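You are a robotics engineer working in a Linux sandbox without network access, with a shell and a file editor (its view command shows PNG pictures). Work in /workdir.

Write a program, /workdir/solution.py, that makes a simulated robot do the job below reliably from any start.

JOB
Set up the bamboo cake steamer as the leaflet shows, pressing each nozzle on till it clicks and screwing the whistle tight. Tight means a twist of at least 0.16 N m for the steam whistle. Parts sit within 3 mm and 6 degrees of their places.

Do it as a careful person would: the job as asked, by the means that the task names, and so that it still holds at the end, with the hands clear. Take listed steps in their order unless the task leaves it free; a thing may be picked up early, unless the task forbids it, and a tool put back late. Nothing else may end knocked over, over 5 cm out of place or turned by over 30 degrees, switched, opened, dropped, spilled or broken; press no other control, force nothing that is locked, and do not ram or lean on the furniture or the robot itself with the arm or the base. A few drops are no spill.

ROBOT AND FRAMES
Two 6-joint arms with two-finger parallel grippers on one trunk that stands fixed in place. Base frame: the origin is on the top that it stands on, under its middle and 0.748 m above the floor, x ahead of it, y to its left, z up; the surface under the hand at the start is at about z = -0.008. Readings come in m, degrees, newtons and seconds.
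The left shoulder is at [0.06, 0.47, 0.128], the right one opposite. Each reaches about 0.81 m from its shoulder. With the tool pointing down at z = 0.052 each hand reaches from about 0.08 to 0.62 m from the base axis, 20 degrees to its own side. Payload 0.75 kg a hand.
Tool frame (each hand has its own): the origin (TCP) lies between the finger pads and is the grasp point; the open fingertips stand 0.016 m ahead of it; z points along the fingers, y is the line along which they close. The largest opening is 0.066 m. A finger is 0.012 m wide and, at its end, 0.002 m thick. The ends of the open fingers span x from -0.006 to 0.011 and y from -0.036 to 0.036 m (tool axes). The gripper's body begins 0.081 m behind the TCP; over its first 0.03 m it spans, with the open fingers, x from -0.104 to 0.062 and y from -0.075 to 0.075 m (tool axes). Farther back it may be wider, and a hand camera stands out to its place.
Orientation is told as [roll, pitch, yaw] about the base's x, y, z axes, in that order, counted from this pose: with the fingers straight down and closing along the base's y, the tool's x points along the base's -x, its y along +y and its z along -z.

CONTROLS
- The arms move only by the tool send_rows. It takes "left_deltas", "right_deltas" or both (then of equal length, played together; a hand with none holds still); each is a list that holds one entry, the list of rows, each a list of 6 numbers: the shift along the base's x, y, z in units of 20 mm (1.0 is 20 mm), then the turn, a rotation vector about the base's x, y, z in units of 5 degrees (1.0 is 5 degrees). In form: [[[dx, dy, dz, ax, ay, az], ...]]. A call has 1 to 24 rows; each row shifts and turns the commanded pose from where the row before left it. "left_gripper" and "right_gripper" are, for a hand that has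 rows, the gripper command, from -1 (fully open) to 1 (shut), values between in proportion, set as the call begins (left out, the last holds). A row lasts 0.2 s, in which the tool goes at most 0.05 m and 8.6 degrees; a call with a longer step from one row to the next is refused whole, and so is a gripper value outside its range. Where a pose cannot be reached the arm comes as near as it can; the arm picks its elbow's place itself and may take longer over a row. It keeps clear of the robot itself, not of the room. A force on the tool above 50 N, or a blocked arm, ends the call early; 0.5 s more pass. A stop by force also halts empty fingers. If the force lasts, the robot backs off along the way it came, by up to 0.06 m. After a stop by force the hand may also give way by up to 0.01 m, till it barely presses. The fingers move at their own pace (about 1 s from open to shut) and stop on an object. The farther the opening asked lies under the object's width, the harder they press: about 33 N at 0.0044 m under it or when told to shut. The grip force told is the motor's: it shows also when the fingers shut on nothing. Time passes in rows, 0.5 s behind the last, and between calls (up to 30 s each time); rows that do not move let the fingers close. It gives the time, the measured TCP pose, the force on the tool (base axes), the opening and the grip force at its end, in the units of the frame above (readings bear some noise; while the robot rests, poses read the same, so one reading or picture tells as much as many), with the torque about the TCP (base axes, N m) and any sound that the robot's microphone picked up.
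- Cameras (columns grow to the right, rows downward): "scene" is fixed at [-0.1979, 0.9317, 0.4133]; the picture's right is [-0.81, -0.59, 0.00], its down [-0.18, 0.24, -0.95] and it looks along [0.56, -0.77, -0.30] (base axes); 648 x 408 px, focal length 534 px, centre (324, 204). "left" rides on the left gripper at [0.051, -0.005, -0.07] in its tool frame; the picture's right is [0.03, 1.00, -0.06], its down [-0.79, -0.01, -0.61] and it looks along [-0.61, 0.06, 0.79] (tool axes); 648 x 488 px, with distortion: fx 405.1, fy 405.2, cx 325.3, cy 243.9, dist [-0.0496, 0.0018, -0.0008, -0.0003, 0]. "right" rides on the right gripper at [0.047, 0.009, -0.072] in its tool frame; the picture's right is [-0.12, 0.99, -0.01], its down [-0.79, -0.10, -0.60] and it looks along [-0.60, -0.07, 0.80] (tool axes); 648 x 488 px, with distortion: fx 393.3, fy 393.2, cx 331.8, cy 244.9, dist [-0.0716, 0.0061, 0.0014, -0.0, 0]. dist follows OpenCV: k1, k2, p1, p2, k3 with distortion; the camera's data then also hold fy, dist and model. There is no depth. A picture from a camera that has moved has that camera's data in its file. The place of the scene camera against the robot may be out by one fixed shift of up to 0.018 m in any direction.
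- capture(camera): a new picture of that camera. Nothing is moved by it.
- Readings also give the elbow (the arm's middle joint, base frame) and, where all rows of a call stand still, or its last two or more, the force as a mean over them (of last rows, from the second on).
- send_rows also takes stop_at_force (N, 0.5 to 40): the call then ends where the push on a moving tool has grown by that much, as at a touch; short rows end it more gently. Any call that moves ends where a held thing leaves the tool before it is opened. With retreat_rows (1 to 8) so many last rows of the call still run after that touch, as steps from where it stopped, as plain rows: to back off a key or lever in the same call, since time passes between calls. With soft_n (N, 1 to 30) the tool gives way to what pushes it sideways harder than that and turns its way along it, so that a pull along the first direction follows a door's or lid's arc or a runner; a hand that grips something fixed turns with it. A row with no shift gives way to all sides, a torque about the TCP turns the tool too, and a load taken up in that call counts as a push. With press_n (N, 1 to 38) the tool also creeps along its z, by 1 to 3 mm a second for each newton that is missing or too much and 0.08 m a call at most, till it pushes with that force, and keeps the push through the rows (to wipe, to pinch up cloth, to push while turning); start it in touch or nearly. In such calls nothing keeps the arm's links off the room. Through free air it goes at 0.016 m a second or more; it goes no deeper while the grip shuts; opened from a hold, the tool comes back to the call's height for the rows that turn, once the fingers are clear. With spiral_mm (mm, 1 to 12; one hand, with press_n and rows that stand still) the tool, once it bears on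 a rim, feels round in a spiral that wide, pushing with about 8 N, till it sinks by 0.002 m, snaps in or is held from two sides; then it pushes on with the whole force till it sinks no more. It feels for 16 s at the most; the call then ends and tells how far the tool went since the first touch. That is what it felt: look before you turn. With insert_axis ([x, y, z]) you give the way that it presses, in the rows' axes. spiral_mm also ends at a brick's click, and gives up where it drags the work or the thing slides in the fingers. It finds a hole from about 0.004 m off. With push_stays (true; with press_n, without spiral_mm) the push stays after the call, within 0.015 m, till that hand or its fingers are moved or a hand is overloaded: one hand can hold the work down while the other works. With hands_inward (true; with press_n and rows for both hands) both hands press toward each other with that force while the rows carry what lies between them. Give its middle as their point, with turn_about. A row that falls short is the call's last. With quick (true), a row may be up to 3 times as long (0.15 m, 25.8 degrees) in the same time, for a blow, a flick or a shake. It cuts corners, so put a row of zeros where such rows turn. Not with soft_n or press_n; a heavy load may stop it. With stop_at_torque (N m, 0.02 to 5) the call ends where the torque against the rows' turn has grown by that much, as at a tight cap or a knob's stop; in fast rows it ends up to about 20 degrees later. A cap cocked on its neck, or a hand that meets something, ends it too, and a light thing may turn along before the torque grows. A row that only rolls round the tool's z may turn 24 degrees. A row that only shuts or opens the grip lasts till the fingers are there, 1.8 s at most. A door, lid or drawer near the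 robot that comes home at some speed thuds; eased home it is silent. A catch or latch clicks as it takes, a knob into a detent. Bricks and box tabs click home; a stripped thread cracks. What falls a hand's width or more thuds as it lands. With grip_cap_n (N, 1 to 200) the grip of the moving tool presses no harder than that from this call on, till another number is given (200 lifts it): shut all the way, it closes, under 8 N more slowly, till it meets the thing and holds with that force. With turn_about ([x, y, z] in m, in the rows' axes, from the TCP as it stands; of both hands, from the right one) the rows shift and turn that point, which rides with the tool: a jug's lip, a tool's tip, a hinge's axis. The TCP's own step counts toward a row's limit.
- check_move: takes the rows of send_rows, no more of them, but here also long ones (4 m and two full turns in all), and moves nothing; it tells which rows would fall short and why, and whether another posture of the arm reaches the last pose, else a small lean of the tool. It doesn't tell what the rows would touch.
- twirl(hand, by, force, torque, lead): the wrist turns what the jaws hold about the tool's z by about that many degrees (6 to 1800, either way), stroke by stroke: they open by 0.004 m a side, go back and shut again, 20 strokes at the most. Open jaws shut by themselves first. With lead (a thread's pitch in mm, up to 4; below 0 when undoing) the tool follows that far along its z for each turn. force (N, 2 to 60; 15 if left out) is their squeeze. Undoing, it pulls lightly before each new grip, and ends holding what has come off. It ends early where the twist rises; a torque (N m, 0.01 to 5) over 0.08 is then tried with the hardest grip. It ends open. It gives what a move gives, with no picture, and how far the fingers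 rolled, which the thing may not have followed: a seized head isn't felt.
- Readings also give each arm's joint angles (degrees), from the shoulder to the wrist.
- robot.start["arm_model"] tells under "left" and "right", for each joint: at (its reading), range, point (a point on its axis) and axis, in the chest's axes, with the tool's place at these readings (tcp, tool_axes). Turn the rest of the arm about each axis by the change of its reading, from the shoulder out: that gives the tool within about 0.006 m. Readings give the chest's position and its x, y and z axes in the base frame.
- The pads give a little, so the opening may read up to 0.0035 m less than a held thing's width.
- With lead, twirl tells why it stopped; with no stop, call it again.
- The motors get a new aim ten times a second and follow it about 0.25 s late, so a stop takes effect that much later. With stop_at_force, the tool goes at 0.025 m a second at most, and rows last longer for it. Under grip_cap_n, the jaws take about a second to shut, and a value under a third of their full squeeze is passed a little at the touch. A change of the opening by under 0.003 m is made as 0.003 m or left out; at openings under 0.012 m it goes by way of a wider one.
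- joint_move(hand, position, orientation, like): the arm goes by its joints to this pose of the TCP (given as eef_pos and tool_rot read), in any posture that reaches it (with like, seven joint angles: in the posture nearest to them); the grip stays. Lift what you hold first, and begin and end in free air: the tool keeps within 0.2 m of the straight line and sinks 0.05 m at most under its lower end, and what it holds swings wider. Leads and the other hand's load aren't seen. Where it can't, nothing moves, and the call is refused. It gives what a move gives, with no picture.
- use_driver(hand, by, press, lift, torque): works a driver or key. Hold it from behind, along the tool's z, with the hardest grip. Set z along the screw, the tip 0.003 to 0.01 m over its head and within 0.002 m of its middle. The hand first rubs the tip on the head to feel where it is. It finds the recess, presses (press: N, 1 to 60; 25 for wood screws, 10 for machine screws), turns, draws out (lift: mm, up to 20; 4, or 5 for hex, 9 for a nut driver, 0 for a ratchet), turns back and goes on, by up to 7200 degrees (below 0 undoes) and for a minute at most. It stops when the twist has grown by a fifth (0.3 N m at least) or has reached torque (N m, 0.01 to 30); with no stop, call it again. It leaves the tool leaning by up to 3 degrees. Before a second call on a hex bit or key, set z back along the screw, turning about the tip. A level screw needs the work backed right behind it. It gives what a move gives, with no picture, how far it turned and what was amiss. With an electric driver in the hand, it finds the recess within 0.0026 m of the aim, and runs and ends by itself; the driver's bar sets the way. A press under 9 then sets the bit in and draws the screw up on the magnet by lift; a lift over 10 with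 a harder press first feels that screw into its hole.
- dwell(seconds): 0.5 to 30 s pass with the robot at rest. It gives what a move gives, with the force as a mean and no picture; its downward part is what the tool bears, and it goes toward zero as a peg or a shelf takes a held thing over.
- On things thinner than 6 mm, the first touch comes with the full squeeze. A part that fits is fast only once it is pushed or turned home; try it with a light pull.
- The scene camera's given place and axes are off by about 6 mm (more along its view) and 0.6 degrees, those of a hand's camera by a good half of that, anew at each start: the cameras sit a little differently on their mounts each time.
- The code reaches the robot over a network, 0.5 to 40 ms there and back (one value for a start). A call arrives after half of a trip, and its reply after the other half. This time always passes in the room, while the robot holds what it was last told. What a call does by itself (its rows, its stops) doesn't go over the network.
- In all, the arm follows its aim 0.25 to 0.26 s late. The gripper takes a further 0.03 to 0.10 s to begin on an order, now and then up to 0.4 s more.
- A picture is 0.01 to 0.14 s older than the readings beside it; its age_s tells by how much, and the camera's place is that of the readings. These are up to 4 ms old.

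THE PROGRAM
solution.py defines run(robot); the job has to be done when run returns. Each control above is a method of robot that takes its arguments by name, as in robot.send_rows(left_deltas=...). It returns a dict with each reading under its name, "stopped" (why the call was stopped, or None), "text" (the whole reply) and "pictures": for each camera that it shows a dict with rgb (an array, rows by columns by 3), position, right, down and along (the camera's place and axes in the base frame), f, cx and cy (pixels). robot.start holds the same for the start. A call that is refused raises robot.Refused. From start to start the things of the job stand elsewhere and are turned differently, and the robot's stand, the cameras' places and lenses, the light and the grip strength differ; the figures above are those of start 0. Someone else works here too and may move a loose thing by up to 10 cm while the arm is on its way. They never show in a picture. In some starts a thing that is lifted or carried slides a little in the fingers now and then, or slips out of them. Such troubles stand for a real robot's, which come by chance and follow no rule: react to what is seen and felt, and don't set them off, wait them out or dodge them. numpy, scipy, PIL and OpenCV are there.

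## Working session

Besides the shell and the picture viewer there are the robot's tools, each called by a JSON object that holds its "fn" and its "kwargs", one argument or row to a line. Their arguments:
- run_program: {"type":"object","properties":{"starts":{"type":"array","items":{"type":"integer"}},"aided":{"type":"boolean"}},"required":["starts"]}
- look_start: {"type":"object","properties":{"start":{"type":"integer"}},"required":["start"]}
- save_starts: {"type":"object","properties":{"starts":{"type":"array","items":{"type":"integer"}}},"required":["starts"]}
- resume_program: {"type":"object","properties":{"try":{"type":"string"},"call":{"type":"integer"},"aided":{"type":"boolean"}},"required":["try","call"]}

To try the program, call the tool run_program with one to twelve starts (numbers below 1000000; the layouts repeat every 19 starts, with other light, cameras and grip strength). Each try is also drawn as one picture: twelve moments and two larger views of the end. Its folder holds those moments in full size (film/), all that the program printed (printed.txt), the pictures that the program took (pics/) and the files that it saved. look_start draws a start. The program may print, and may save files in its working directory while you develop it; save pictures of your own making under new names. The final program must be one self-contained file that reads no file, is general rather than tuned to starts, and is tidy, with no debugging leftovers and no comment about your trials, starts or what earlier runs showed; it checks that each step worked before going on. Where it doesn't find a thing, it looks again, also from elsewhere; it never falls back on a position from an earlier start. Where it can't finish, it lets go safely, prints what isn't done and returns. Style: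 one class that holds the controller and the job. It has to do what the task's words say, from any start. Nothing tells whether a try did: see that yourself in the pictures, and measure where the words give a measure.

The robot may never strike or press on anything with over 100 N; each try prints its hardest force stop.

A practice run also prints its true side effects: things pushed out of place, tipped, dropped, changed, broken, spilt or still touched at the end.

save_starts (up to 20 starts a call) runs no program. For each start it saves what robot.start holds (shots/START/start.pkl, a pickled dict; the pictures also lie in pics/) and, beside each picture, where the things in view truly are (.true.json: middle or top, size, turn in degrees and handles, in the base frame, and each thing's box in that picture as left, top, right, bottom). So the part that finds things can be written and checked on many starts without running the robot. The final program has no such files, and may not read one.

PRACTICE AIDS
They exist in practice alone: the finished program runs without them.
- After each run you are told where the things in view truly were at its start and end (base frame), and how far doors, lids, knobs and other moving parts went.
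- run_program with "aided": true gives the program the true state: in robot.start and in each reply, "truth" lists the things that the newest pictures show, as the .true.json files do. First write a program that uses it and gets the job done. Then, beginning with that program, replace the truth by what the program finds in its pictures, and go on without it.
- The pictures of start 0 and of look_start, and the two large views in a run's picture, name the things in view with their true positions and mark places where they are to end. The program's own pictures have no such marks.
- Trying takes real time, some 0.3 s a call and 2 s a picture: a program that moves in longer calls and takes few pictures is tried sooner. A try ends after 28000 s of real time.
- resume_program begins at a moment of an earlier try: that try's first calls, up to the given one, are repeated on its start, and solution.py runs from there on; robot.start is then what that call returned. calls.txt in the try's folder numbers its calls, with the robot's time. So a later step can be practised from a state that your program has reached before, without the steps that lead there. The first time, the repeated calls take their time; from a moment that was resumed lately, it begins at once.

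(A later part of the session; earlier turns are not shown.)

```bash
cd /workdir; cat src/4_map.py
```

```text
# ------------------------------------------------------------------------------------------ job

ORDER = ("whistle", "nozzle", "tube", "strainer", "lid")
# How far each part's axis leans from upright (degrees) in the ways that it can rest.
USUAL_RESTS = {"whistle": (0, 96), "nozzle": (0,), "tube": (0,), "strainer": (0,), "lid": (0,)}
RESTS = {"whistle": (0, 96), "nozzle": (0, 90, 180), "tube": (0, 90), "strainer": (0, 106), "lid": (0, 128)}
WAYS_DOWN = {**RESTS, "lid": (0, 50, 128)}      # let go with a smaller lean, a lid rights itself
# Where a part can be gripped: height, radius and the open fingers' play (mm), and how far from its top
# the hand may come (degrees). The first grip is the one by which it is fitted.
GRIPS = {"whistle": [(9.5, 13.3, 8, 180), (41, 9.1, 6, 110)],
         "nozzle": [(19.5, 14.5, 5, 60), (6.5, 22, 8, 180)],
         "tube": [(55, 19.7, 8, 120)],
         "strainer": [(37, 5.1, 8, 100), (6.5, 14.2, 8, 180)],
         "lid": [(20, 7.45, 8, 75), (8, 20.65, 8, 180)]}
# How far over its seat a part meets what it is to be put on or into.
ENTRY = {"whistle": 11.2 * MM, "nozzle": 12 * MM, "tube": 11.55 * MM, "strainer": 55.65 * MM, "lid": 7.15 * MM}
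# How far over its seat a part meets its thread or its catch.
STOP_SHORT = {"whistle": 3.3 * MM, "nozzle": 6 * MM}
EASY_TILT = {"whistle": 15, "nozzle": 22, "tube": 30, "strainer": 30, "lid": 35}      # of the hand, in degrees
LEG_COST = 1.5          # of setting a part down and taking it again, against awkward poses
# The way back from a grip, in the tool frame, to where the camera has the whole part in view.
STAND_OFF = frame([[0, 0, -0.03], [0.018, 0, -0.07]])
LIFT = 0.04
SURE = 0.5              # the summed merit of its sightings from which a part is believed in
MOST_TRIES = 12
TIGHT = 0.16 + 0.07     # N m: what is asked, and the most that the wrist's friction adds to the reading
TOUCH = 5.5             # N: more than the joints' friction shows as an upward force
HARDEST_PUSH = 43       # N
OUTWARD = 0.2           # the slant of a downward push, which would else draw the hand toward its shoulder

# The filter's state: for each arm six joint offsets, its base's shift and turn and its camera's turn;
# then the table's height and the things' size factor; then x, y and heading of each thing.
ARM_STATE = {"left": slice(0, 15), "right": slice(15, 30)}
TABLE, SCALE = 30, 31
ARM_DOUBT = np.r_[np.array([1.5, 0.8, 0.8, 3.5, 1.5, 3.5]) * DEG, np.array([5, 5, 2]) * MM,
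                  np.array([0.6, 0.6, 0.1, 0.4, 0.4, 0.4]) * DEG]
CELL = 0.005
CELLS = np.stack(np.meshgrid(np.arange(-0.3, 0.9, CELL), np.arange(-0.85, 0.85, CELL), indexing="ij"), -1)

# High, drawn-in poses that are safe before anything is known. For the left arm: the azimuth from its
# shoulder, the TCP's distance and height, the hand's further turn and its tilt (degrees, metres).
PARKED = (10, 0.25, 0.26, 0, -10)
SURVEY = [(0, 0.25, 0.31, 0, -20), (25, 0.27, 0.27, 30, -22), (20, 0.30, 0.32, 0, 2), (-5, 0.29, 0.33, 0, 5),
          (-15, 0.30, 0.30, -70, -10), (-25, 0.22, 0.24, 0, -30), (-30, 0.32, 0.34, 0, 5),
          (-45, 0.30, 0.32, 0, -15), (-55, 0.36, 0.34, 0, 5), (-72, 0.38, 0.33, 60, 0),
          (-70, 0.22, 0.25, 0, -30), (-78, 0.33, 0.32, 0, -8), (-105, 0.27, 0.29, 0, -15)]


def cheapest(choices):
    """Of choices that each begin with their cost."""
    return min(choices, key=lambda choice: choice[0])


class Setback(Exception):
    """A step went wrong and may be tried again."""


class SteamerJob:
    """The controller of both arms and the job that it does."""

    def __init__(self, robot):
        self.robot = robot
        self.reading = robot.start
        self.aim = dict.fromkeys(HANDS)         # commanded joint angles
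        self.held = dict.fromkeys(HANDS)
        self.mount, self.palette = {}, {}
        self.state = np.r_[np.zeros(TABLE), -0.008, 1.0]
        self.spread = np.diag(np.r_[ARM_DOUBT, ARM_DOUBT, 8 * MM, 0.05] ** 2)
        self.loose = []
        self.boiler = self.room = None
        self.stacks = [["stud" if station == STUD else "stub"] for station in range(len(STATIONS))]
        self.bare = np.zeros(CELLS.shape[:2], bool)
        self.unseen = np.ones(CELLS.shape[:2])  # how likely a part lies there unnoticed
        self.dropped = False                    # whether a part may have come to lie on the boiler
        self.tight = False
        self.sounds = ""
        self.setbacks = 0                       # since the last part was fitted
        self.random = np.random.default_rng(0)

    # ------------------------------------------------------------------ where things are

    @property
    def table(self):
        return self.state[TABLE]

    @property
    def scale(self):
        return self.state[SCALE]

    def parts(self, kind=None):
        """The loose parts that have been seen well enough, the surest first."""
        sure = [part for part in self.loose if part.credit > SURE and kind in (None, part.kind)]
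        return sorted(sure, key=lambda part: -part.credit)

    def lacking(self, kind):
        """The stations that still need a part of this kind."""
        return [station for station, stack in enumerate(self.stacks)
                if kind not in stack and (station == STUD) == (kind == "whistle")]

    def new_thing(self, kind, pose, lean, height):
        slot = len(self.state) + np.arange(3)
        self.state = np.r_[self.state, pose[:2, 3], heading(pose[:3, 1]) - np.pi / 2]
        self.spread = np.pad(self.spread, (0, 3))
        thing = Record(kind=kind, slot=slot, lean=lean, height=height, credit=0.0)
        self.loosen(thing, 0.1)
        return thing

    def loosen(self, thing, distance):
        """Tells the filter that a thing may have moved by about so much."""
        self.spread[thing.slot, thing.slot] += np.square([distance, distance, min(20 * distance, 0.3)])

    def forget(self, thing):
        self.loose = [other for other in self.loose if other is not thing]

    def pose_of(self, thing, state=None):
        state = self.state if state is None else state
        x, y, turn = state[..., thing.slot].T
        place = np.stack([x, y, state[..., TABLE] + state[..., SCALE] * thing.height], -1)
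        return frame(place, about(Z, turn) @ about(Y, thing.lean))

    def seat(self, kind, station):
        return self.pose_of(self.boiler) @ frame(seat_of(kind, station) * self.scale)

    def read_pose(self, hand):
        axes = Rotation.from_euler("xyz", self.reading[hand + "_tool_rot"], degrees=True).as_matrix()
        return frame(self.reading[hand + "_eef_pos"], axes @ FINGERS_DOWN)

    def joints(self, hand):
        return inverse(hand, self.read_pose(hand))

    def opening(self, hand):
        return self.reading[hand + "_gripper_width"]

    def base_error(self, hand, state):
        errors = state[..., ARM_STATE[hand]]
        return nudged(frame(SHOULDER[hand]), errors[..., 6:12]) @ frame(-SHOULDER[hand])

    def tool(self, hand, joints=None, state=None):
        """Where the tool truly is at these joint readings, or now."""
        state = self.state if state is None else state
        joints = self.joints(hand) if joints is None else joints
        return self.base_error(hand, state) @ forward(hand, joints + state[..., ARM_STATE[hand]][..., :6])

    def joints_for(self, hand, pose):
        """The joint readings at which the tool truly has this pose."""
        return inverse(hand, inv(self.base_error(hand, self.state)) @ pose) - self.state[ARM_STATE[hand]][:6]

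    def camera(self, hand, joints, state=None):
        """The camera's pose; its error turns it about the fingertips, whose place in the picture is known."""
        turn = (self.state if state is None else state)[..., ARM_STATE[hand]][..., 12:]
        error = frame(FINGERTIP * UP, Rotation.from_rotvec(turn).as_matrix()) @ frame(-FINGERTIP * UP)
        return self.tool(hand, joints, state) @ error @ self.mount[hand]

    def to_view(self, view, pose, state=None):
        """A thing's pose as the vision functions take it."""
        state = self.state if state is None else state
        seen = inv(self.camera(view.hand, view.joints, state)) @ pose
        return frame(seen[..., :3, 3] / state[..., SCALE, None], seen[..., :3, :3])

    def from_view(self, view, pose):
        return self.camera(view.hand, view.joints) @ frame(pose[:3, 3] * self.scale, pose[:3, :3])

    def sighting_misfit(self, sighting, thing, state):
        pose = self.to_view(sighting.view, self.pose_of(thing, state), state)
        pose = same_way_round(thing.kind, pose, sighting.pose)
        return twist_between(sighting.pose, pose) @ sighting.equations[:, :6].T - sighting.equations[:, 6]

    def linearised(self, misfit, pairs):
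        return slopes(lambda state: np.hstack([misfit(*pair, state) for pair in pairs]), self.state)

    def match(self, misfit, pairs):
        if not pairs:
            return []
        values, slope = self.linearised(misfit, pairs)
        return jointly_likeliest(pairs, values, slope @ self.spread @ slope.T + np.eye(len(values)))

    def learn(self, misfit, pairs):
        """The iterated Kalman update; pairs that fit the others badly count less."""
        if not pairs:
            return
        prior = self.state
        for repeat in range(3):
            values, slope = self.linearised(misfit, pairs)
            if repeat:
                squares = np.sum(values.reshape(len(pairs), -1) ** 2, 1)
                weights = np.repeat(1 / np.sqrt(1 + squares / 12), len(values) // len(pairs))
                values, slope = values * weights, slope * weights[:, None]
            gain = np.linalg.solve(slope @ self.spread @ slope.T + np.eye(len(values)), slope @ self.spread).T
            self.state = prior - gain @ (values + slope @ (prior - self.state))
        kept = np.eye(len(prior)) - gain @ slope
        self.spread = kept @ self.spread @ kept.T + gain @ gain.T

    # ------------------------------------------------------------------ looking

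    def take_picture(self, hand):
        picture = self.robot.capture(camera=hand)["pictures"][hand]
        axes = Rotation.from_matrix(np.array([picture[axis] for axis in ("right", "down", "along")]).T)
        told_mount = inv(self.read_pose(hand)) @ frame(picture["position"], axes.as_matrix())
        return Record(raw=picture["rgb"], focal=np.array([picture["f"], picture.get("fy", picture["f"])]),
                      centre=np.array([picture["cx"], picture["cy"]]), lens=np.array(picture.get("dist", np.zeros(5))),
                      hand=hand, joints=self.joints(hand), opening=self.opening(hand), told_mount=told_mount)

    def prepare(self, shot):
        view, camera = make_view(shot), self.camera(shot.hand, shot.joints)
        hide_fingers(view, self.mount[view.hand])
        classify(view, self.palette[view.hand])
        view.up, view.field = camera[2, :3], edge_field(view, np.clip(0.45 / camera[2, 3], 1, 3))
        return view

    def floor(self, view, level, middle=None, reach=None):
        """Points at a level over the table: round a middle, or all that the camera looks down on."""
        eye, height = self.camera(view.hand, view.joints)[:3, 3], self.table + level * self.scale
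        if middle is None:
            middle, reach = eye, 1.2 * abs(eye[2] - height)
        steps = np.arange(-reach, reach, 2.5 * MM)
        grid = np.stack(np.meshgrid(steps, steps, [0]), -1).reshape(-1, 3)
        return grid[norm(grid, axis=1) < reach] + [*middle[:2], height]

    def spot(self, view, kind, lean, floor, sway=2, stands_out=False):
        """Fits of the parts of a kind that touch a floor and lean by so much, give or take sway (degrees)."""
        if not len(floor):
            return []
        camera = self.camera(view.hand, view.joints)
        into, drop = inv(camera), max(camera[2, 3] - floor[0, 2], 0.08)
        middles = carry(into, floor) / self.scale + resting_height(kind, lean) * into[:3, 2]
        if len(floor) > 200:
            span = int(RADIUS[kind] * view.focal[0] / (drop + 0.05)) * 2 + 1
            for sign, least in ((view.colours[MATERIAL[kind]], 0.15), (norm(view.field, axis=-1), 0.05)):
                nearby = cv2.blur(sign * view.usable, (span, span)) * view.usable
                middles = middles[lookup(nearby, project(view, middles)) > least]
        turns = np.arange(0, 360, 10 / max(np.sin(lean), 1e-6)) * DEG
        axes = into[:3, :3] @ about(Z, turns) @ about(Y, lean)
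        scores = likeness(view, kind, np.repeat(middles, len(axes), 0), np.tile(axes[:, :, 2], (len(middles), 1)),
                          0.7 if stands_out else 0.45, stands_out).reshape(-1, len(axes))
        freedom = freedoms(into, [4 * MM, 4 * MM, 0.04 * drop], [sway, sway, 10 * (len(axes) > 1)])
        fits = []
        while len(fits) < (8 if stands_out else 2) and scores.max(initial=0) > (0.25 if stands_out else 0.08):
            where, turn = np.unravel_index(scores.argmax(), scores.shape)
            fit = fit_part(view, kind, frame(middles[where], axes[turn]), freedom, stands_out)
            fit.lean, fit.height = lean, resting_height(kind, lean) + (floor[0, 2] - self.table) / self.scale
            fits.append(fit)
            scores[norm(middles - middles[where], axis=1) < RADIUS[kind]] = 0
        return fits

    def spot_parts(self, view, rests, level=0.0):
        """All parts that a picture shows resting in one of these ways, at this level over the table."""
        floor = self.floor(view, level)
        return [fit for kind in rests for lean in rests[kind]
                for fit in self.spot(view, kind, lean * DEG, floor, stands_out=True)]

    def spot_stray(self, view, kind, floor, leans=np.arange(0, 181, 15) * DEG, stands_out=False):
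        """The best fit, if there is a good one, of a part that may lean on something or lie on it."""
        fits = [fit for lean in leans for fit in self.spot(view, kind, lean, floor, 8, stands_out) if fit.merit > 0.52]
        for fit in fits:
            place = self.from_view(view, fit.pose)
            fit.lean = np.arccos(np.clip(place[2, 2], -1, 1))
            fit.height = (place[2, 3] - self.table) / self.scale
            fit.pose = self.to_view(view, frame(place[:3, 3], about(Z, heading(place[:3, 2])) @ about(Y, fit.lean)))
        return sorted(fits, key=lambda fit: fit.merit * fit.seen ** 0.25)[-1:]

    def spot_again(self, view, part):
        """Fits of a known part, close to where it is thought to be; one that is just there counts for more."""
        level, pose = part.height - resting_height(part.kind, part.lean), self.pose_of(part)
        floor = self.floor(view, level, pose[:3, 3], 15 * MM)
        if not np.isclose(level, 0):
            return self.spot_stray(view, part.kind, floor, np.clip(part.lean + np.array([-12, 0, 12]) * DEG, 0, np.pi))
        fits = self.spot(self.table_only(view), part.kind, part.lean, floor)
        for fit in fits:
            fit.merit += 0.16 * alike(part.kind, self.from_view(view, fit.pose), pose, 6 * MM, 10 * DEG)
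        return fits

    def spot_on_boiler(self, view, kind):
        """Fits of a part that lies on the boiler's top, or askew at a station that lacks it."""
        fits = []
        for station in self.lacking(kind):
            level = BOILER[2] + SEAT[kind] + ENTRY[kind] - 6 * MM
            floor = self.floor(view, level, self.seat(kind, station)[:3, 3], 18 * MM)
            fits += self.spot_stray(view, kind, floor, np.arange(0, 46, 15) * DEG)
        floor = self.floor(view, BOILER[2])
        floor = floor[np.all(abs(carry(inv(self.pose_of(self.boiler)), floor)) < BOILER * self.scale, 1)]
        on_top = self.spot_stray(self.without_stacks(view), kind, floor, stands_out=MATERIAL[kind] == "brass")
        return fits + [fit for fit in on_top if fit.merit > 0.58]

    def without(self, view, things):
        """The view without what these things, each a kind and a pose, cover."""
        view = Record(**{**vars(view), "usable": view.usable.copy()})
        for kind, pose in things:
            hide(view, carry(self.to_view(view, pose), 1.1 * skin_of(kind)))
        return view

    def without_stacks(self, view):
        return self.without(view, [(kind, self.seat(kind, station))
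                                   for station, stack in enumerate(self.stacks) for kind in stack])

    def table_only(self, view):
        """The view without what the boiler and the leaflet cover."""
        view, into = self.without_stacks(view), inv(self.camera(view.hand, view.joints))
        box = np.array(list(product(np.linspace(-1, 1, 12), np.linspace(-1, 1, 4), (-1, 0))))
        hide(view, carry(into @ self.pose_of(self.boiler), box * BOILER * self.scale))
        sheet = np.array([[LEAFLET_RIDGE[0] * up, side, LEAFLET_RIDGE[1] * up]
                          for up, side in product(np.linspace(0.04, 1, 8), np.linspace(-0.48, 0.48, 12))])
        hide(view, carry(into @ self.room.leaflet, sheet * self.room.leaflet_width))
        return view

    def note_parts(self, view, fits):
        """Matches good fits with the parts known so far, adds the others, and returns the parts seen."""
        sightings = []
        for fit in sorted(fits, key=lambda fit: -fit.merit * fit.seen ** 0.25):
            aside = [norm(np.cross(other.pose[:3, 3], unit(fit.pose[:3, 3]))) for other in sightings]
            faint = fit.kind in POLISHED and fit.lean > 45 * DEG
            if fit.merit > (0.39 if faint else 0.44) and min(aside, default=1) > 24 * MM:
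                fit.equations, fit.place = condensed(fit, 0.02, 5 * DEG), self.from_view(view, fit.pose)
                sightings.append(fit)
        pairs = self.match(self.sighting_misfit, [
            (sighting, part) for sighting, part in product(sightings, self.loose)
            if (part.kind, part.lean) == (sighting.kind, sighting.lean) and np.isclose(part.height, sighting.height)
            and norm(self.state[part.slot[:2]] - sighting.place[:2, 3]) < 0.08])
        for sighting in sightings:
            if not any(sighting is matched for matched, _ in pairs):
                self.loose.append(self.new_thing(sighting.kind, sighting.place, sighting.lean, sighting.height))
                pairs.append((sighting, self.loose[-1]))
        self.learn(self.sighting_misfit, pairs)
        for sighting, part in pairs:
            part.credit = min(part.credit + sighting.merit, 2.0)
        return [part for _, part in pairs]

    def drop_stale_parts(self, view, seen):
        """Forgets parts whose place shows bare table, or another part."""
        for part in [part for part in self.loose if not any(part is other for other in seen)]:
            pose = self.pose_of(part)
            pixels = project(view, carry(self.to_view(view, pose), 0.7 * skin_of(part.kind)))
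            gone = np.mean(lookup(view.colours["table"], pixels) * lookup(view.usable, pixels)) > 0.8
            rivals = [other for other in seen if norm(self.pose_of(other)[:2, 3] - pose[:2, 3]) < 22 * MM]
            if gone and part.credit > 1:
                self.miss(pose[:3, 3])
            if gone or any(other.kind == part.kind or other.credit > part.credit for other in rivals):
                self.forget(part)

    def note_table(self, view):
        """Notes where the table has been looked at, and where it was seen bare."""
        points = carry(inv(self.camera(view.hand, view.joints)), np.insert(CELLS, 2, self.table, -1))
        pixels = project(view, points)
        usable = lookup(view.usable, pixels) > 0
        bare = usable & (lookup(cv2.blur(view.colours["table"], (3, 3)), pixels) > 0.7)
        self.bare |= bare
        self.unseen *= 1 - usable * ramp(norm(points, axis=-1), 0.65, 0.3) * np.where(bare, 0.95, 0.3)

    def miss(self, place):
        """Notes that a part has gone from about this place."""
        self.unseen += 0.3 + 10 * np.exp(-np.sum((CELLS - place[:2]) ** 2, -1) / 0.12 ** 2)

    def note_boiler(self, view):
        """Updates the boiler's pose; tells whether the picture showed it there, or pushed a little aside."""
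        pose, eye = self.pose_of(self.boiler), self.camera(view.hand, view.joints)
        freedom = freedoms(inv(eye), [4 * MM, 4 * MM, 2 * MM], [0.3, 0.3, 1.5])
        reach = 4 * MM * view.focal[0] / max((eye - pose)[2, 3] / self.scale, 0.12)
        fits = (fit_pose(view, partial(boiler_edges, self.stacks), self.to_view(view, pose @ frame([along * MM, 0, 0])),
                         freedom, reach) for along in (0, -9, -4, 4, 9))
        kept = next(fits)
        if kept.seen < 60:
            return False
        slid = max(fits, key=lambda fit: fit.quality)
        fit = slid if slid.quality > kept.quality + 0.12 else kept
        if fit.quality < (0.4 if self.lacking("nozzle") else 0.28):     # the later parts have play
            return False
        if fit is slid:
            self.loosen(self.boiler, 5 * MM)
        fit.equations = condensed(fit, 0.004, 0.3 * DEG)
        self.learn(self.sighting_misfit, [(fit, self.boiler)])
        return True

    def find_boiler(self, shots):
        """Tries each way in which two of the stubs seen could be two of the boiler's stations."""
        poses = []
        stubs = [self.pose_of(stub)[:3, 3] for stub in self.parts("stub")]
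        for (first, second), (a, b) in product(combinations(stubs, 2), permutations(STATIONS * self.scale, 2)):
            if abs(norm(second - first) - abs(b - a)) < 4 * MM:
                poses.append(frame(first, about(Z, heading((second - first) * (b - a)))) @ frame([-a, 0, 0]))
        scores = np.zeros(len(poses))
        for view in map(self.prepare, shots):
            for number, pose in enumerate(self.to_view(view, pose) for pose in poses):
                points, tangents = boiler_edges(self.stacks, inv(pose)[:3, 3])
                scores[number] += np.prod(edge_agreement(view, carry(pose, points), tangents @ pose[:3, :3].T))
        self.boiler = self.new_thing("boiler", poses[scores.argmax()], 0.0, BOILER[2]) if poses else None
        if not poses or sum(self.note_boiler(view) for view in map(self.prepare, shots)) < 2:
            self.boiler = None
            raise Setback("the boiler can't be made out")

    def steel_of_boiler(self, view):
        """The colours of the pixels that show the boiler's top."""
        top = np.array(list(product(np.linspace(-0.9, 0.9, 30), np.linspace(-0.9, 0.9, 10), [0]))) * BOILER
        pixels = project(view, carry(self.to_view(view, self.pose_of(self.boiler)), top))
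        return well_lit(lookup(view.rgb, pixels)[lookup(view.usable, pixels) > 0])

    def find_room(self):
        """The table's outline, the wall at its far edge and the leaflet, which makes a notch in that edge."""
        bare = cv2.morphologyEx(self.bare.astype(np.uint8), cv2.MORPH_OPEN, np.ones((3, 3)))
        _, labels, stats, _ = cv2.connectedComponentsWithStats(bare)
        cells = CELLS[(bare > 0) & (stats[labels, cv2.CC_STAT_AREA] * CELL ** 2 > 0.04)]
        if not len(cells):
            raise Setback("the table can't be made out")
        turn = ((cv2.minAreaRect(cells.astype(np.float32))[2] + 45) % 90 - 45) * DEG
        depth, across = (cells @ about(Z, turn)[:2, :2]).T
        strips = np.arange(across.min(), across.max(), CELL)
        in_front = depth < depth.max() - 0.07
        ends = np.array([depth[in_front & (abs(across - strip) <= CELL / 2)].max(initial=-1) for strip in strips])
        edge = depth.max() - 0.15
        for _ in range(2):
            runs = np.flatnonzero(np.diff(np.r_[False, ends < edge + 0.03, False])).reshape(-1, 2)
            first, last = max(runs, key=np.diff, default=(0, 0))
            if (last - first) * CELL < 0.2:
                raise Setback("the leaflet can't be made out")
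            edge = np.percentile(ends[first:last], 70)
        front = about(Z, turn) @ [edge, strips[first:last].mean(), self.table]
        self.room = Record(axes=about(Z, turn), low=np.array([depth.min(), across.min()]),
                           high=np.array([depth.max(), across.max()]), leaflet=frame(front, about(Z, turn)),
                           leaflet_width=(last - first + 1) * CELL)

    def from_edge(self, points):
        """How far within the table's outline points lie."""
        local = points[..., :2] @ self.room.axes[:2, :2]
        return np.minimum(local - self.room.low, self.room.high - local).min(-1)

    def look_round(self, hand):
        """Takes pictures all over this hand's side, and learns from them how its camera sits and sees."""
        shots = []
        for entry in SURVEY:
            entry += self.random.uniform(-1, 1, 5) * [6, 0.01, 0.01, 25, 5] * (self.setbacks > 0)
            self.move(hand, [self.joints_for(hand, self.survey_pose(hand, *entry))], rest=1)
            shots.append(self.take_picture(hand))
        self.travel(hand, self.survey_pose(hand, *PARKED))
        self.mount[hand] = np.median([find_mount(make_view(shot), shots[0].told_mount) for shot in shots[::2]], 0)
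        self.palette[hand] = learn_palette(shots)
        return shots

    def survey(self):
        """Calibrates each arm on the parts that it sees, joins the two arms' maps and finds the boiler."""
        self.regain_aims()
        for hand in HANDS:
            self.travel(hand, self.survey_pose(hand, *PARKED), opening=FULL_OPENING)
        own = {hand: self.look_round(hand) for hand in HANDS}
        shots, maps = own["left"] + own["right"], []
        for hand in HANDS:
            self.loose = []
            for view in map(self.prepare, own[hand]):
                stubs = self.spot_parts(view, {"stub": (0,)}, BOILER[2])
                self.note_parts(view, self.spot_parts(view, USUAL_RESTS) + stubs)
            maps.append(self.parts())
        twins = [(a, b) for a, b in product(*maps) if a.kind == b.kind]
        self.learn(twin_misfit, self.match(twin_misfit, twins))
        self.loose = maps[0] + maps[1]
        self.find_boiler(shots)
        self.loose = []
        for hand in HANDS:
            steel = [self.steel_of_boiler(view) for view in map(self.prepare, own[hand])]
            self.palette[hand] = learn_palette(own[hand], np.concatenate(steel))
        for view in map(self.prepare, shots):
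            self.note_table(view)
        self.find_room()
        for view in map(self.prepare, shots):
            self.note_surroundings(view, USUAL_RESTS)

    def note_surroundings(self, view, rests, fits=()):
        """Notes the parts on the table, and those of further fits; returns the parts seen."""
        view = self.table_only(view)
        seen = self.note_parts(view, [*self.spot_parts(view, rests), *fits])
        self.drop_stale_parts(view, seen)
        return seen

    @staticmethod
    def survey_pose(hand, azimuth, distance, height, turn, tilt):
        place = SHOULDER[hand] * [1, 1, 0] + about(Z, SIDE[hand] * azimuth * DEG) @ [distance, 0, height]
        return frame(place, pointing(SIDE[hand] * (azimuth + turn) * DEG, tilt * DEG))
```

```bash
cd /workdir; ls runs | tail -20; python my/fin.py 041; cat src/5_motion.py src/6_plan.py
```

```text
032_start121
033_start119
034_start119
034_start122
034_start123
034_start124
034_start125
034_start126
035_start127
035_start128
035_start129
035_start130
035_start131
035_start132
041_start312
041_start352
041_start354
041_start356
041_start368
041_start370
041/312 n0.9/+1/0 t1.0/+1/0 s1.4/+1/0 l1.0/+1/0 | n0.9/+1/0 t0.0/+1/0 s1.0/+1/0 l1.4/+1/0 | n0.8/+2/1 t0.0/+2/1 s0.0/+2/1 l1.0/+1/1 | t0.9/+1/0 s0.9/+1/0 l1.0/+1/0 | 
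041/352 n0.9/-0/0 t0.0/-0/0 s1.0/-0/0 l1.0/-1/0 | n0.3/-0/0 t1.4/-0/0 s0.0/-0/0 l1.4/-1/0 | n0.5/-0/0 t1.0/-0/0 s1.4/-0/0 l1.0/-1/0 | n0.4/-0/0 t1.0/-0/0 s2.0/-0/0 l1.0/-1/0 | w1.5/-1/0
041/354 n0.4/+0/0 t0.0/+0/0 s1.4/+0/0 l1.0/-1/0 | n0.6/+0/0 t1.0/+0/0 s0.0/+0/0 l1.0/-1/0 | n0.5/+0/0 t1.0/+0/0 s0.0/+0/0 l1.0/-1/0 | n0.6/+0/0 t1.0/+0/0 s1.4/+0/0 l0.0/-1/0 | w1.1/-0/0
041/356 n0.1/+1/0 t0.0/+0/0 s1.4/+0/0 l1.0/+0/0 | n0.4/+1/0 t1.0/+0/0 s1.4/+0/0 l1.4/+0/0 | n0.8/+1/0 t1.0/+0/0 s1.0/+0/0 l1.0/+0/0 | n1.0/+1/1 t1.0/+1/1 s2.2/+1/1 l1.4/+1/1 | 
041/368 n0.6/-0/0 t1.4/-0/0 s0.0/-0/0 l1.4/-1/0 | n0.4/-0/0 t1.0/-0/0 s1.4/-0/0 l1.4/-1/0 | n0.4/-0/0 t1.0/-0/0 s1.0/-0/0 l1.0/-1/0 | t0.4/-0/0 s0.6/-0/0 l1.4/-1/0 | 
041/370 n0.8/+1/0 t1.0/+0/0 s0.0/+1/0 l1.0/+0/0 | n0.1/+1/0 t1.0/+0/0 s1.4/+1/0 l0.0/+0/0 | n0.4/+1/0 t0.0/+0/0 s0.0/+1/0 l1.4/+0/0 | n0.7/+1/0 t1.0/+0/0 s0.0/+1/0 l1.0/+0/0 | 
    # ------------------------------------------------------------------ keeping clear

    def free_space(self, points, skip=None):
        """Distance from points to all that stands on or by the table but skip, a part or a station's stack."""
        if points.size > 1e5:
            return np.concatenate([self.free_space(half, skip) for half in np.array_split(points, 2)])
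        gaps = [from_rod(points, a, b) - radius for a, b, radius in zip(MAST, MAST[1:], (0.04, 0.03, 0.03))]
        gaps += [outside(abs(points - [0.01, 0.47 * side, 0]) - [0.16, 0.105, 0.02]) for side in (1, -1)]
        cylinders = [(MAST[0], 0.056, 0.035)] + [(SHOULDER[hand] * [1, 1, 0], 0.085, 0.17) for hand in HANDS]
        if self.room:
            room, width = self.room, self.room.leaflet_width
            local = carry(inv(room.leaflet), points)
            face = unit(np.array([-LEAFLET_RIDGE[1], 0, LEAFLET_RIDGE[0]]))
            gaps.append(room.high[0] - points @ room.axes[:, 0])
            gaps.append(np.maximum.reduce([local @ face, abs(local[..., 1]) - width / 2,
                                           local[..., 2] - LEAFLET_RIDGE[1] * width]) - 5 * MM)
        if self.boiler:
            half = BOILER * [1, 1, 0.5] * self.scale
            gaps.append(outside(abs(carry(inv(self.pose_of(self.boiler)), points) + half * UP) - half))
            cylinders += [(self.seat(kind, station)[:3, 3], RADIUS[kind] * self.scale, HEIGHT[kind] * self.scale / 2)
                          for station, stack in enumerate(self.stacks) if stack is not skip for kind in stack]
        for part in self.parts():
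            if part is not skip:
                pose, radius, half = self.pose_of(part), RADIUS[part.kind], HEIGHT[part.kind] / 2
                gaps.append(from_cylinder(carry(inv(pose), points), radius * self.scale, half * self.scale))
        return np.minimum.reduce(gaps + [from_cylinder(points - middle, *size) for middle, *size in cylinders])

    def clearance(self, hand, joints, opening, skip=None, load=None):
        """For many sets of joint angles, the least gap that the arm and its load leave.

        The fingertips, whose place is known best, may come nearer to things than the rest.
        """
        finger = FINGER_BALLS + [0, opening / 2, 0, 0]
        balls = np.vstack([finger, finger * [1, -1, 1, 1], BODY_BALLS])
        balls[:, 3] += 0.06 * (FINGERTIP - balls[:, 2]) - 5 * MM
        if load:
            skin = carry(load.grasp, skin_of(load.kind)[::7] * self.scale)
            balls = np.vstack([balls, np.insert(skin, 3, 5 * MM, 1)])
        tools = self.tool(hand, joints)
        wrists = tools[:, :3, 3] - WRIST_TO_TCP * tools[:, :3, 2]
        forearm = np.linspace(elbow_of(hand, joints), wrists, 5, endpoint=False, axis=1)
        points = np.concatenate([carry(tools, balls[:, :3]), forearm], 1)
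        radii = np.r_[balls[:, 3], [0.045] * 5]
        over_table = (points[..., 2] - self.table) * np.where(radii < 4 * MM, 4, 1)
        return np.min(np.minimum(self.free_space(points, skip), over_table) - radii, 1)

    def route(self, hand, goal):
        """Joint angles to pass through on a short way to the goal that keeps well clear of things."""
        start, opening, load = self.joints(hand), self.opening(hand), self.held[hand]
        opening = opening if load else FULL_OPENING
        nodes = [start, goal]
        for joints in (start, goal, (start + goal) / 2):
            pose = self.tool(hand, joints)
            inward = unit((SHOULDER[hand] - pose[:3, 3]) * [1, 1, 0])
            for rise, back in ((0.04, 0), (0.04, 0.04), (0.1, 0.02), (0.1, 0.1), (0.03, 0.15), (0.2, 0.1)):
                nodes.append(self.joints_for(hand, shifted(pose, rise * UP + back * inward)))
            nodes.append(np.array([joints[0], -20 * DEG, 100 * DEG, 0, 105 * DEG, joints[5]]))
        nodes = np.array(nodes[:2] + [node for node in nodes[2:] if joint_room(node) > 0])
        ends = self.clearance(hand, nodes[:2], opening, load=load)
        lengths = norm((nodes[:, None] - nodes) * JOINT_WEIGHT, axis=-1) + 0.05
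        checked = set()
        while True:
            came_from = dijkstra(lengths, indices=1, return_predecessors=True)[1]
            way = [0]
            while way[-1] != 1:
                way.append(came_from[way[-1]])
            fresh = [leg for leg in zip(way, way[1:]) if leg not in checked]
            if not fresh:
                break
            for a, b in fresh:
                steps = np.linspace(nodes[a], nodes[b], int(norm((nodes[a] - nodes[b]) * JOINT_WEIGHT) / 0.012) + 2)
                away = norm((steps[:, None] - nodes[:2]) * JOINT_WEIGHT, axis=-1)
                wanted = np.minimum(np.min(ends - 2 * MM + 0.15 * away, 1), 0.03)
                gaps = self.clearance(hand, steps, opening, load=load)
                lengths[a, b] += 50 * np.max(wanted - gaps, initial=0) + 100 * np.any(gaps < np.minimum(wanted, 4 * MM))
                lengths[b, a] = lengths[a, b]
                checked |= {(a, b), (b, a)}
        if lengths[way[:-1], way[1:]].max() > 100:
            raise Setback("there is no clear way for the %s arm" % hand)
        return nodes[way[1:]]

    # ------------------------------------------------------------------ moving

    def command(self, control, **arguments):
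        try:
            self.reading = getattr(self.robot, control)(**arguments)
        except self.robot.Refused as refusal:
            raise Setback("the robot refused a move: %s" % refusal)
        self.sounds += str(self.reading.get("heard") or "")

    def paced(self, hand, start, end):
        """The joint angles of each row from start to end: the nearer the hand is to things, the slower it goes."""
        shares = np.linspace(0, 1, 41)
        poses = forward(hand, start + np.outer(shares, end - start))
        shifts, turns = norm(twist_between(poses[:-1], poses[1:]).reshape(-1, 2, 3), axis=-1).T
        tips = poses[1:, :3, 3] - 0.03 * UP * bool(self.held[hand])
        strides = np.interp(np.minimum(self.free_space(tips), tips[:, 2] - 0.07), [0.04, 0.13], [0.012, 0.045])
        times = np.r_[0, np.cumsum(np.maximum(shifts / strides, turns / (8 * DEG)) + 1e-9)]
        ticks = np.linspace(0, times[-1], int(times[-1]) + 2)[1:]
        return start + np.outer(np.interp(ticks, times, shares), end - start)

    def send(self, hand, aims, opening=None, rest=0):
        """Leads the command through these joint angles."""
        path, options = [self.aim[hand]], {}
        for aim in aims:
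            path.extend(self.paced(hand, path[-1], aim))
        poses = forward(hand, np.array(path + path[-1:] * rest))
        rows = twist_between(poses[:-1], poses[1:]) / np.repeat([20 * MM, 5 * DEG], 3)
        if opening is not None:
            options[hand + "_gripper"] = float(np.clip(1 - 2 * opening / FULL_OPENING, -1, 1))
        for first in range(0, len(rows), 24):
            self.command("send_rows", **{hand + "_deltas": [rows[first:first + 24].round(6).tolist()]}, **options)
            stopped, fell_short = self.reading["stopped"], "out of reach" in self.reading["text"]
            if stopped or fell_short:
                break
        self.aim[hand] = path[-1]
        trail = norm(poses[-1, :3, 3] - self.read_pose(hand)[:3, 3])
        if stopped or fell_short or trail > 0.06 + 1.5 * MM * norm(self.reading[hand + "_contact_force"]):
            self.regain_aims()
            stopped = stopped or len(aims) and "it didn't get there"
        self.check_load(hand)
        if stopped:
            raise Setback("the %s arm was stopped: %s" % (hand, stopped))

    def check_load(self, hand):
        """Notices fingers that have closed further, on a narrower place of the part or on nothing."""
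        load = self.held[hand]
        if load and self.opening(hand) < load.width - 4.5 * MM:
            self.command("dwell", seconds=1.0)
            load.width = self.opening(hand) + MM
            if load.width < 3.5 * MM:
                self.held[hand], self.dropped = None, True
                self.miss(self.tool(hand)[:3, 3])
                raise Setback("the %s slipped out of the fingers" % load.kind)

    def regain_aims(self):
        """At first and after a stop the commanded poses aren't known: sets them anew."""
        for hand in HANDS:
            joints = self.joints(hand)
            self.aim[hand] = joints + friction(hand, joints)[0]
            pose = forward(hand, self.aim[hand])
            angles = Rotation.from_matrix(pose[:3, :3] @ FINGERS_DOWN).as_euler("xyz", degrees=True)
            try:
                self.command("joint_move", hand=hand, position=pose[:3, 3].tolist(), orientation=angles.tolist(),
                             like=list(self.reading[hand + "_joint angles"]))
            except Setback:
                self.aim[hand] = joints

    def move(self, hand, goals, **options):
        """Goes through these joint readings, with the command leading by what gravity and friction take.

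        Where a joint turns back, its command first crosses the friction's band, so that all joints set off together.
        """
        joints, aims = self.joints(hand), [self.aim[hand]]
        lead = self.aim[hand] - joints - friction(hand, joints)[0]
        for goal in goals:
            (sag, band), step = friction(hand, goal), goal - joints
            going_on = (step * lead > 0) & (abs(step) < 3 * DEG)
            share = ramp(abs(step), 0, 0.3 * DEG) * np.where(going_on, 0.3, 1)
            slack = (lead[2] - np.clip(lead[2], -DEG, DEG)) * FOLDING     # a stretched arm's joints trail as one
            change = (np.sign(step) * band - lead + slack) * share - slack * share[2]
            if abs(change).max() > DEG:
                aims.append(aims[-1] + 0.8 * change)
            joints, lead = goal, lead + change
            aims.append(goal + sag + lead)
        self.send(hand, aims[1:], **options)

    def travel(self, hand, pose, **options):
        """Goes to a pose through free air."""
        self.move(hand, self.route(hand, self.joints_for(hand, pose)), rest=1, **options)

    def glide(self, hand, *poses, **options):
        """Goes through poses nearby, slowly and in straight lines, as far as the joints allow."""
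        path = [self.tool(hand)]
        for pose in poses:
            twist = twist_between(path[-1], pose)
            shares = np.linspace(0, 1, int(max(norm(twist[:3]) / 0.02, norm(twist[3:]) / (7 * DEG))) + 2)[1:]
            path.extend(nudged(path[-1], shares[:, None] * twist))
        goals = self.joints_for(hand, np.array(path[1:]))
        self.move(hand, np.clip(goals, JOINT_LOW - 8 * DEG, JOINT_HIGH + 3 * DEG), **options)

    def off(self, hand, pose):
        """How far the pads are from where this tool pose has them."""
        return (carry(self.tool(hand), PAD) - carry(pose, PAD))[0]

    def settle(self, hand, pose, tolerance):
        """Glides to a pose, and corrects if the pads miss it in height, or sideways by more than so much."""
        too_low = 0
        for _ in range(4):
            self.glide(hand, shifted(pose, -too_low * UP))
            off = self.off(hand, pose)
            if norm(off[:2]) < tolerance and (abs(off[2]) < 2 * MM or self.push(hand) > TOUCH):
                break
            too_low = np.clip(-off[2], 0, MM)

    def push(self, hand):
        return self.reading[hand + "_contact_force"][2]

    def strain(self, hand, force, shift):
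        """The change of the joints' command that adds this force at the pads and moves them by this shift."""
        lever = levers(hand, self.joints(hand))
        give = lever / STIFFNESS
        return (force + shift @ inv(give @ lever.T)) @ give

    def bear(self, hand, force, shift=np.zeros(3)):
        """Sets the downward push of a hand that is in touch."""
        way = OUTWARD * unit((self.tool(hand)[:3, 3] - SHOULDER[hand]) * [1, 1, 0]) - UP
        self.send(hand, [self.aim[hand] + self.strain(hand, (force - self.push(hand)) * way, shift)], rest=2)

    def relax(self, hand):
        """Takes the push off a hand that is in touch, without pulling."""
        joints = self.joints(hand)
        sag, band = friction(hand, joints)
        self.send(hand, [joints + sag + np.clip(self.aim[hand] - joints - sag, -0.8 * band, 0.8 * band)], rest=1)

    def feel_round(self, hand, size):
        """Slides what the hand presses on a rim in a widening spiral, so that it sinks in."""
        shares = np.linspace(0.3, 1, 23)
        spiral = revolved((size * shares, 0), 27 * shares)
        self.send(hand, [*self.aim[hand] + self.strain(hand, 3 * spiral, 2 * MM * spiral), self.aim[hand]])

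    def set_grip(self, hand, opening):
        self.send(hand, [], opening=opening, rest=1)

    def withdraw(self, hand, opening):
        """Lets go and draws the hand back."""
        self.held[hand] = None
        self.set_grip(hand, opening)
        self.glide(hand, *self.tool(hand) @ STAND_OFF, rest=1)

    # ------------------------------------------------------------------ planning

    def grasps(self, kind, most_play=np.inf):
        """The ways to hold a part: each grip at each pitch, with the part's pose in the tool frame."""
        grasps = []
        for number, (level, radius, play, most_pitch) in enumerate(GRIPS[kind]):
            width, middle = 2 * radius * MM * self.scale, (HEIGHT[kind] / 2 - level * MM) * self.scale
            opening = min(width + 2 * min(play * MM, most_play), FULL_OPENING)
            for pitch in np.arange(-most_pitch, most_pitch + 1, 5) * DEG:
                grasps.append(Record(kind=kind, grasp=frame(PAD, about(Y, pitch) @ FINGERS_DOWN) @ frame(middle * UP),
                                     width=width, opening=opening, for_fitting=number == 0))
        return grasps

    def reach(self, hand, place, grasps, skip=None, easy_tilt=40):
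        """For each grasp the cost and the tool pose of the best way to hold a part at this place."""
        rolls = frame(axes=about(Z, np.arange(0, 360, 15 if skip is None else 5) * DEG))
        if grasps[0].kind == "tube" and abs(place[2, 2]) < 0.5:
            rolls = np.concatenate([rolls, frame(axes=about(X, np.pi)) @ rolls])
        tools = place @ rolls @ inv(np.array([grasp.grasp for grasp in grasps]))[:, None]
        costs = np.full(tools.shape[:2], np.inf)
        tilts = np.arccos(np.clip(-tools[..., 2, 2], -1, 1)) / DEG
        possible = (tilts < 65) & (abs(tools[..., 2, 1]) < (0.15 if skip is None else 0.6))
        possible[possible] = joint_room(self.joints_for(hand, tools[possible])) > 0
        if possible.any():
            poses = tools[possible]
            joints = self.joints_for(hand, np.array([poses, *poses @ STAND_OFF[:, None], shifted(poses, LIFT * UP)]))
            opening = max(grasp.opening for grasp in grasps)
            gap = self.clearance(hand, joints.reshape(-1, 6), opening, skip).reshape(4, -1).min(0)
            room = joint_room(joints).min(0)
            cost = ((tilts[possible] / easy_tilt) ** 2 + 2 * ramp(gap, 18 * MM, 5 * MM) ** 2
                    + ramp(room, 20 * DEG, 0) ** 2 + 0.3 * joints[0, :, 3] ** 2 + 0.05 * joints[0, :, 5] ** 2)
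            sight = np.linspace(place[:3, 3], (poses @ STAND_OFF[1] @ self.mount[hand])[:, :3, 3], 12)[3:]
            cost += 3 * abs(poses[:, 2, 1]) + 8 * ramp(gap, 5 * MM, 0)
            cost += 3 * ramp(self.free_space(sight, skip).min(0), 12 * MM, -8 * MM) ** 2
            cost += self.random.uniform(0, 0.15 * self.setbacks, len(cost))
            costs[possible] = np.where((gap > 0) & (room > 0), cost, np.inf)
        return costs.min(1), tools[np.arange(len(grasps)), costs.argmin(1)]

    def resting_places(self, kind, leans):
        """Poses, each with its lean, for a part at roomy spots of the table, chiefly where both arms reach."""
        cells = CELLS[::3, ::3][self.bare[::3, ::3]]
        cells = cells[(self.from_edge(cells) > 0.08) & (cells[:, 0] > 0.05)]
        room = self.free_space(np.insert(cells, 2, self.table + 0.015, 1))
        distance = np.max([norm(cells - SHOULDER[hand][:2], axis=1) for hand in HANDS], 0)
        merit = np.where(room > 0.04, np.minimum(room, 0.11) - 0.3 * np.maximum(distance, 0.55), -np.inf)
        spots = []
        while len(spots) < 14 and merit.max() > -np.inf:
            spots.append(cells[merit.argmax()])
            merit[norm(cells - spots[-1], axis=1) < 0.06 + 0.005 * len(spots)] = -np.inf
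        return [(frame([*spot, self.table + resting_height(kind, lean * DEG) * self.scale],
                       about(Z, turn * DEG) @ about(Y, lean * DEG)), lean * DEG)
                for spot, lean in product(spots, leans) for turn in range(0, 360, 45 if lean % 180 else 360)]

    def plan(self, part, station):
        """The first leg of the cheapest way from a part's place to its station, if need be by the table."""
        def stop(place, lean, **how):
            costs, tools = zip(*[self.reach(hand, place, grasps, **how) for hand in HANDS])
            return Record(place=place, lean=lean, costs=np.array(costs), tools=np.array(tools))

        kind = part.kind
        for most_play in (np.inf, 3.5 * MM):        # in a tight corner the fingers open less
            grasps = self.grasps(kind, most_play)
            stops = [stop(self.pose_of(part), part.lean, skip=part)]
            if stops[0].costs.min() < 5:
                break
        goal = shifted(self.seat(kind, station), ENTRY[kind] * self.scale * UP)
        stops.append(stop(goal, 0.0, skip=self.stacks[station], easy_tilt=EASY_TILT[kind]))
        stops[1].costs[:, [not grasp.for_fitting for grasp in grasps]] = np.inf
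        stops[1].costs += 4 * ramp(-stops[1].tools[..., 2, 2], 0.75, 0.65)      # so flat, the camera misses the boiler
        if np.min(stops[0].costs + stops[1].costs) > LEG_COST:
            places = self.resting_places(kind, WAYS_DOWN[kind] if part.lean > 45 * DEG else (0,))
            stops += [stop(place, lean) for place, lean in places]
        costs = np.array([stop.costs.ravel() for stop in stops])
        places = np.array([stop.place[:3, 3] for stop in stops])
        legs = np.min(costs[:, None] + costs, -1) + LEG_COST + 0.5 * norm(places[:, None] - places, axis=-1)
        after = dijkstra(legs, indices=1, return_predecessors=True)[1][0]
        if after < 0:
            part.credit = SURE      # so that it is looked at again
            self.loosen(part, 0.01)
            self.find_room()
            raise Setback("no arm can take the %s where it lies" % kind)
        arm, number = np.unravel_index(np.argmin(costs[0] + costs[after]), stops[0].costs.shape)
        return Record(hand=HANDS[arm], hold=grasps[number], pick=stops[0].tools[arm, number],
                      by_way_of=stops[after] if after > 1 else None)
```

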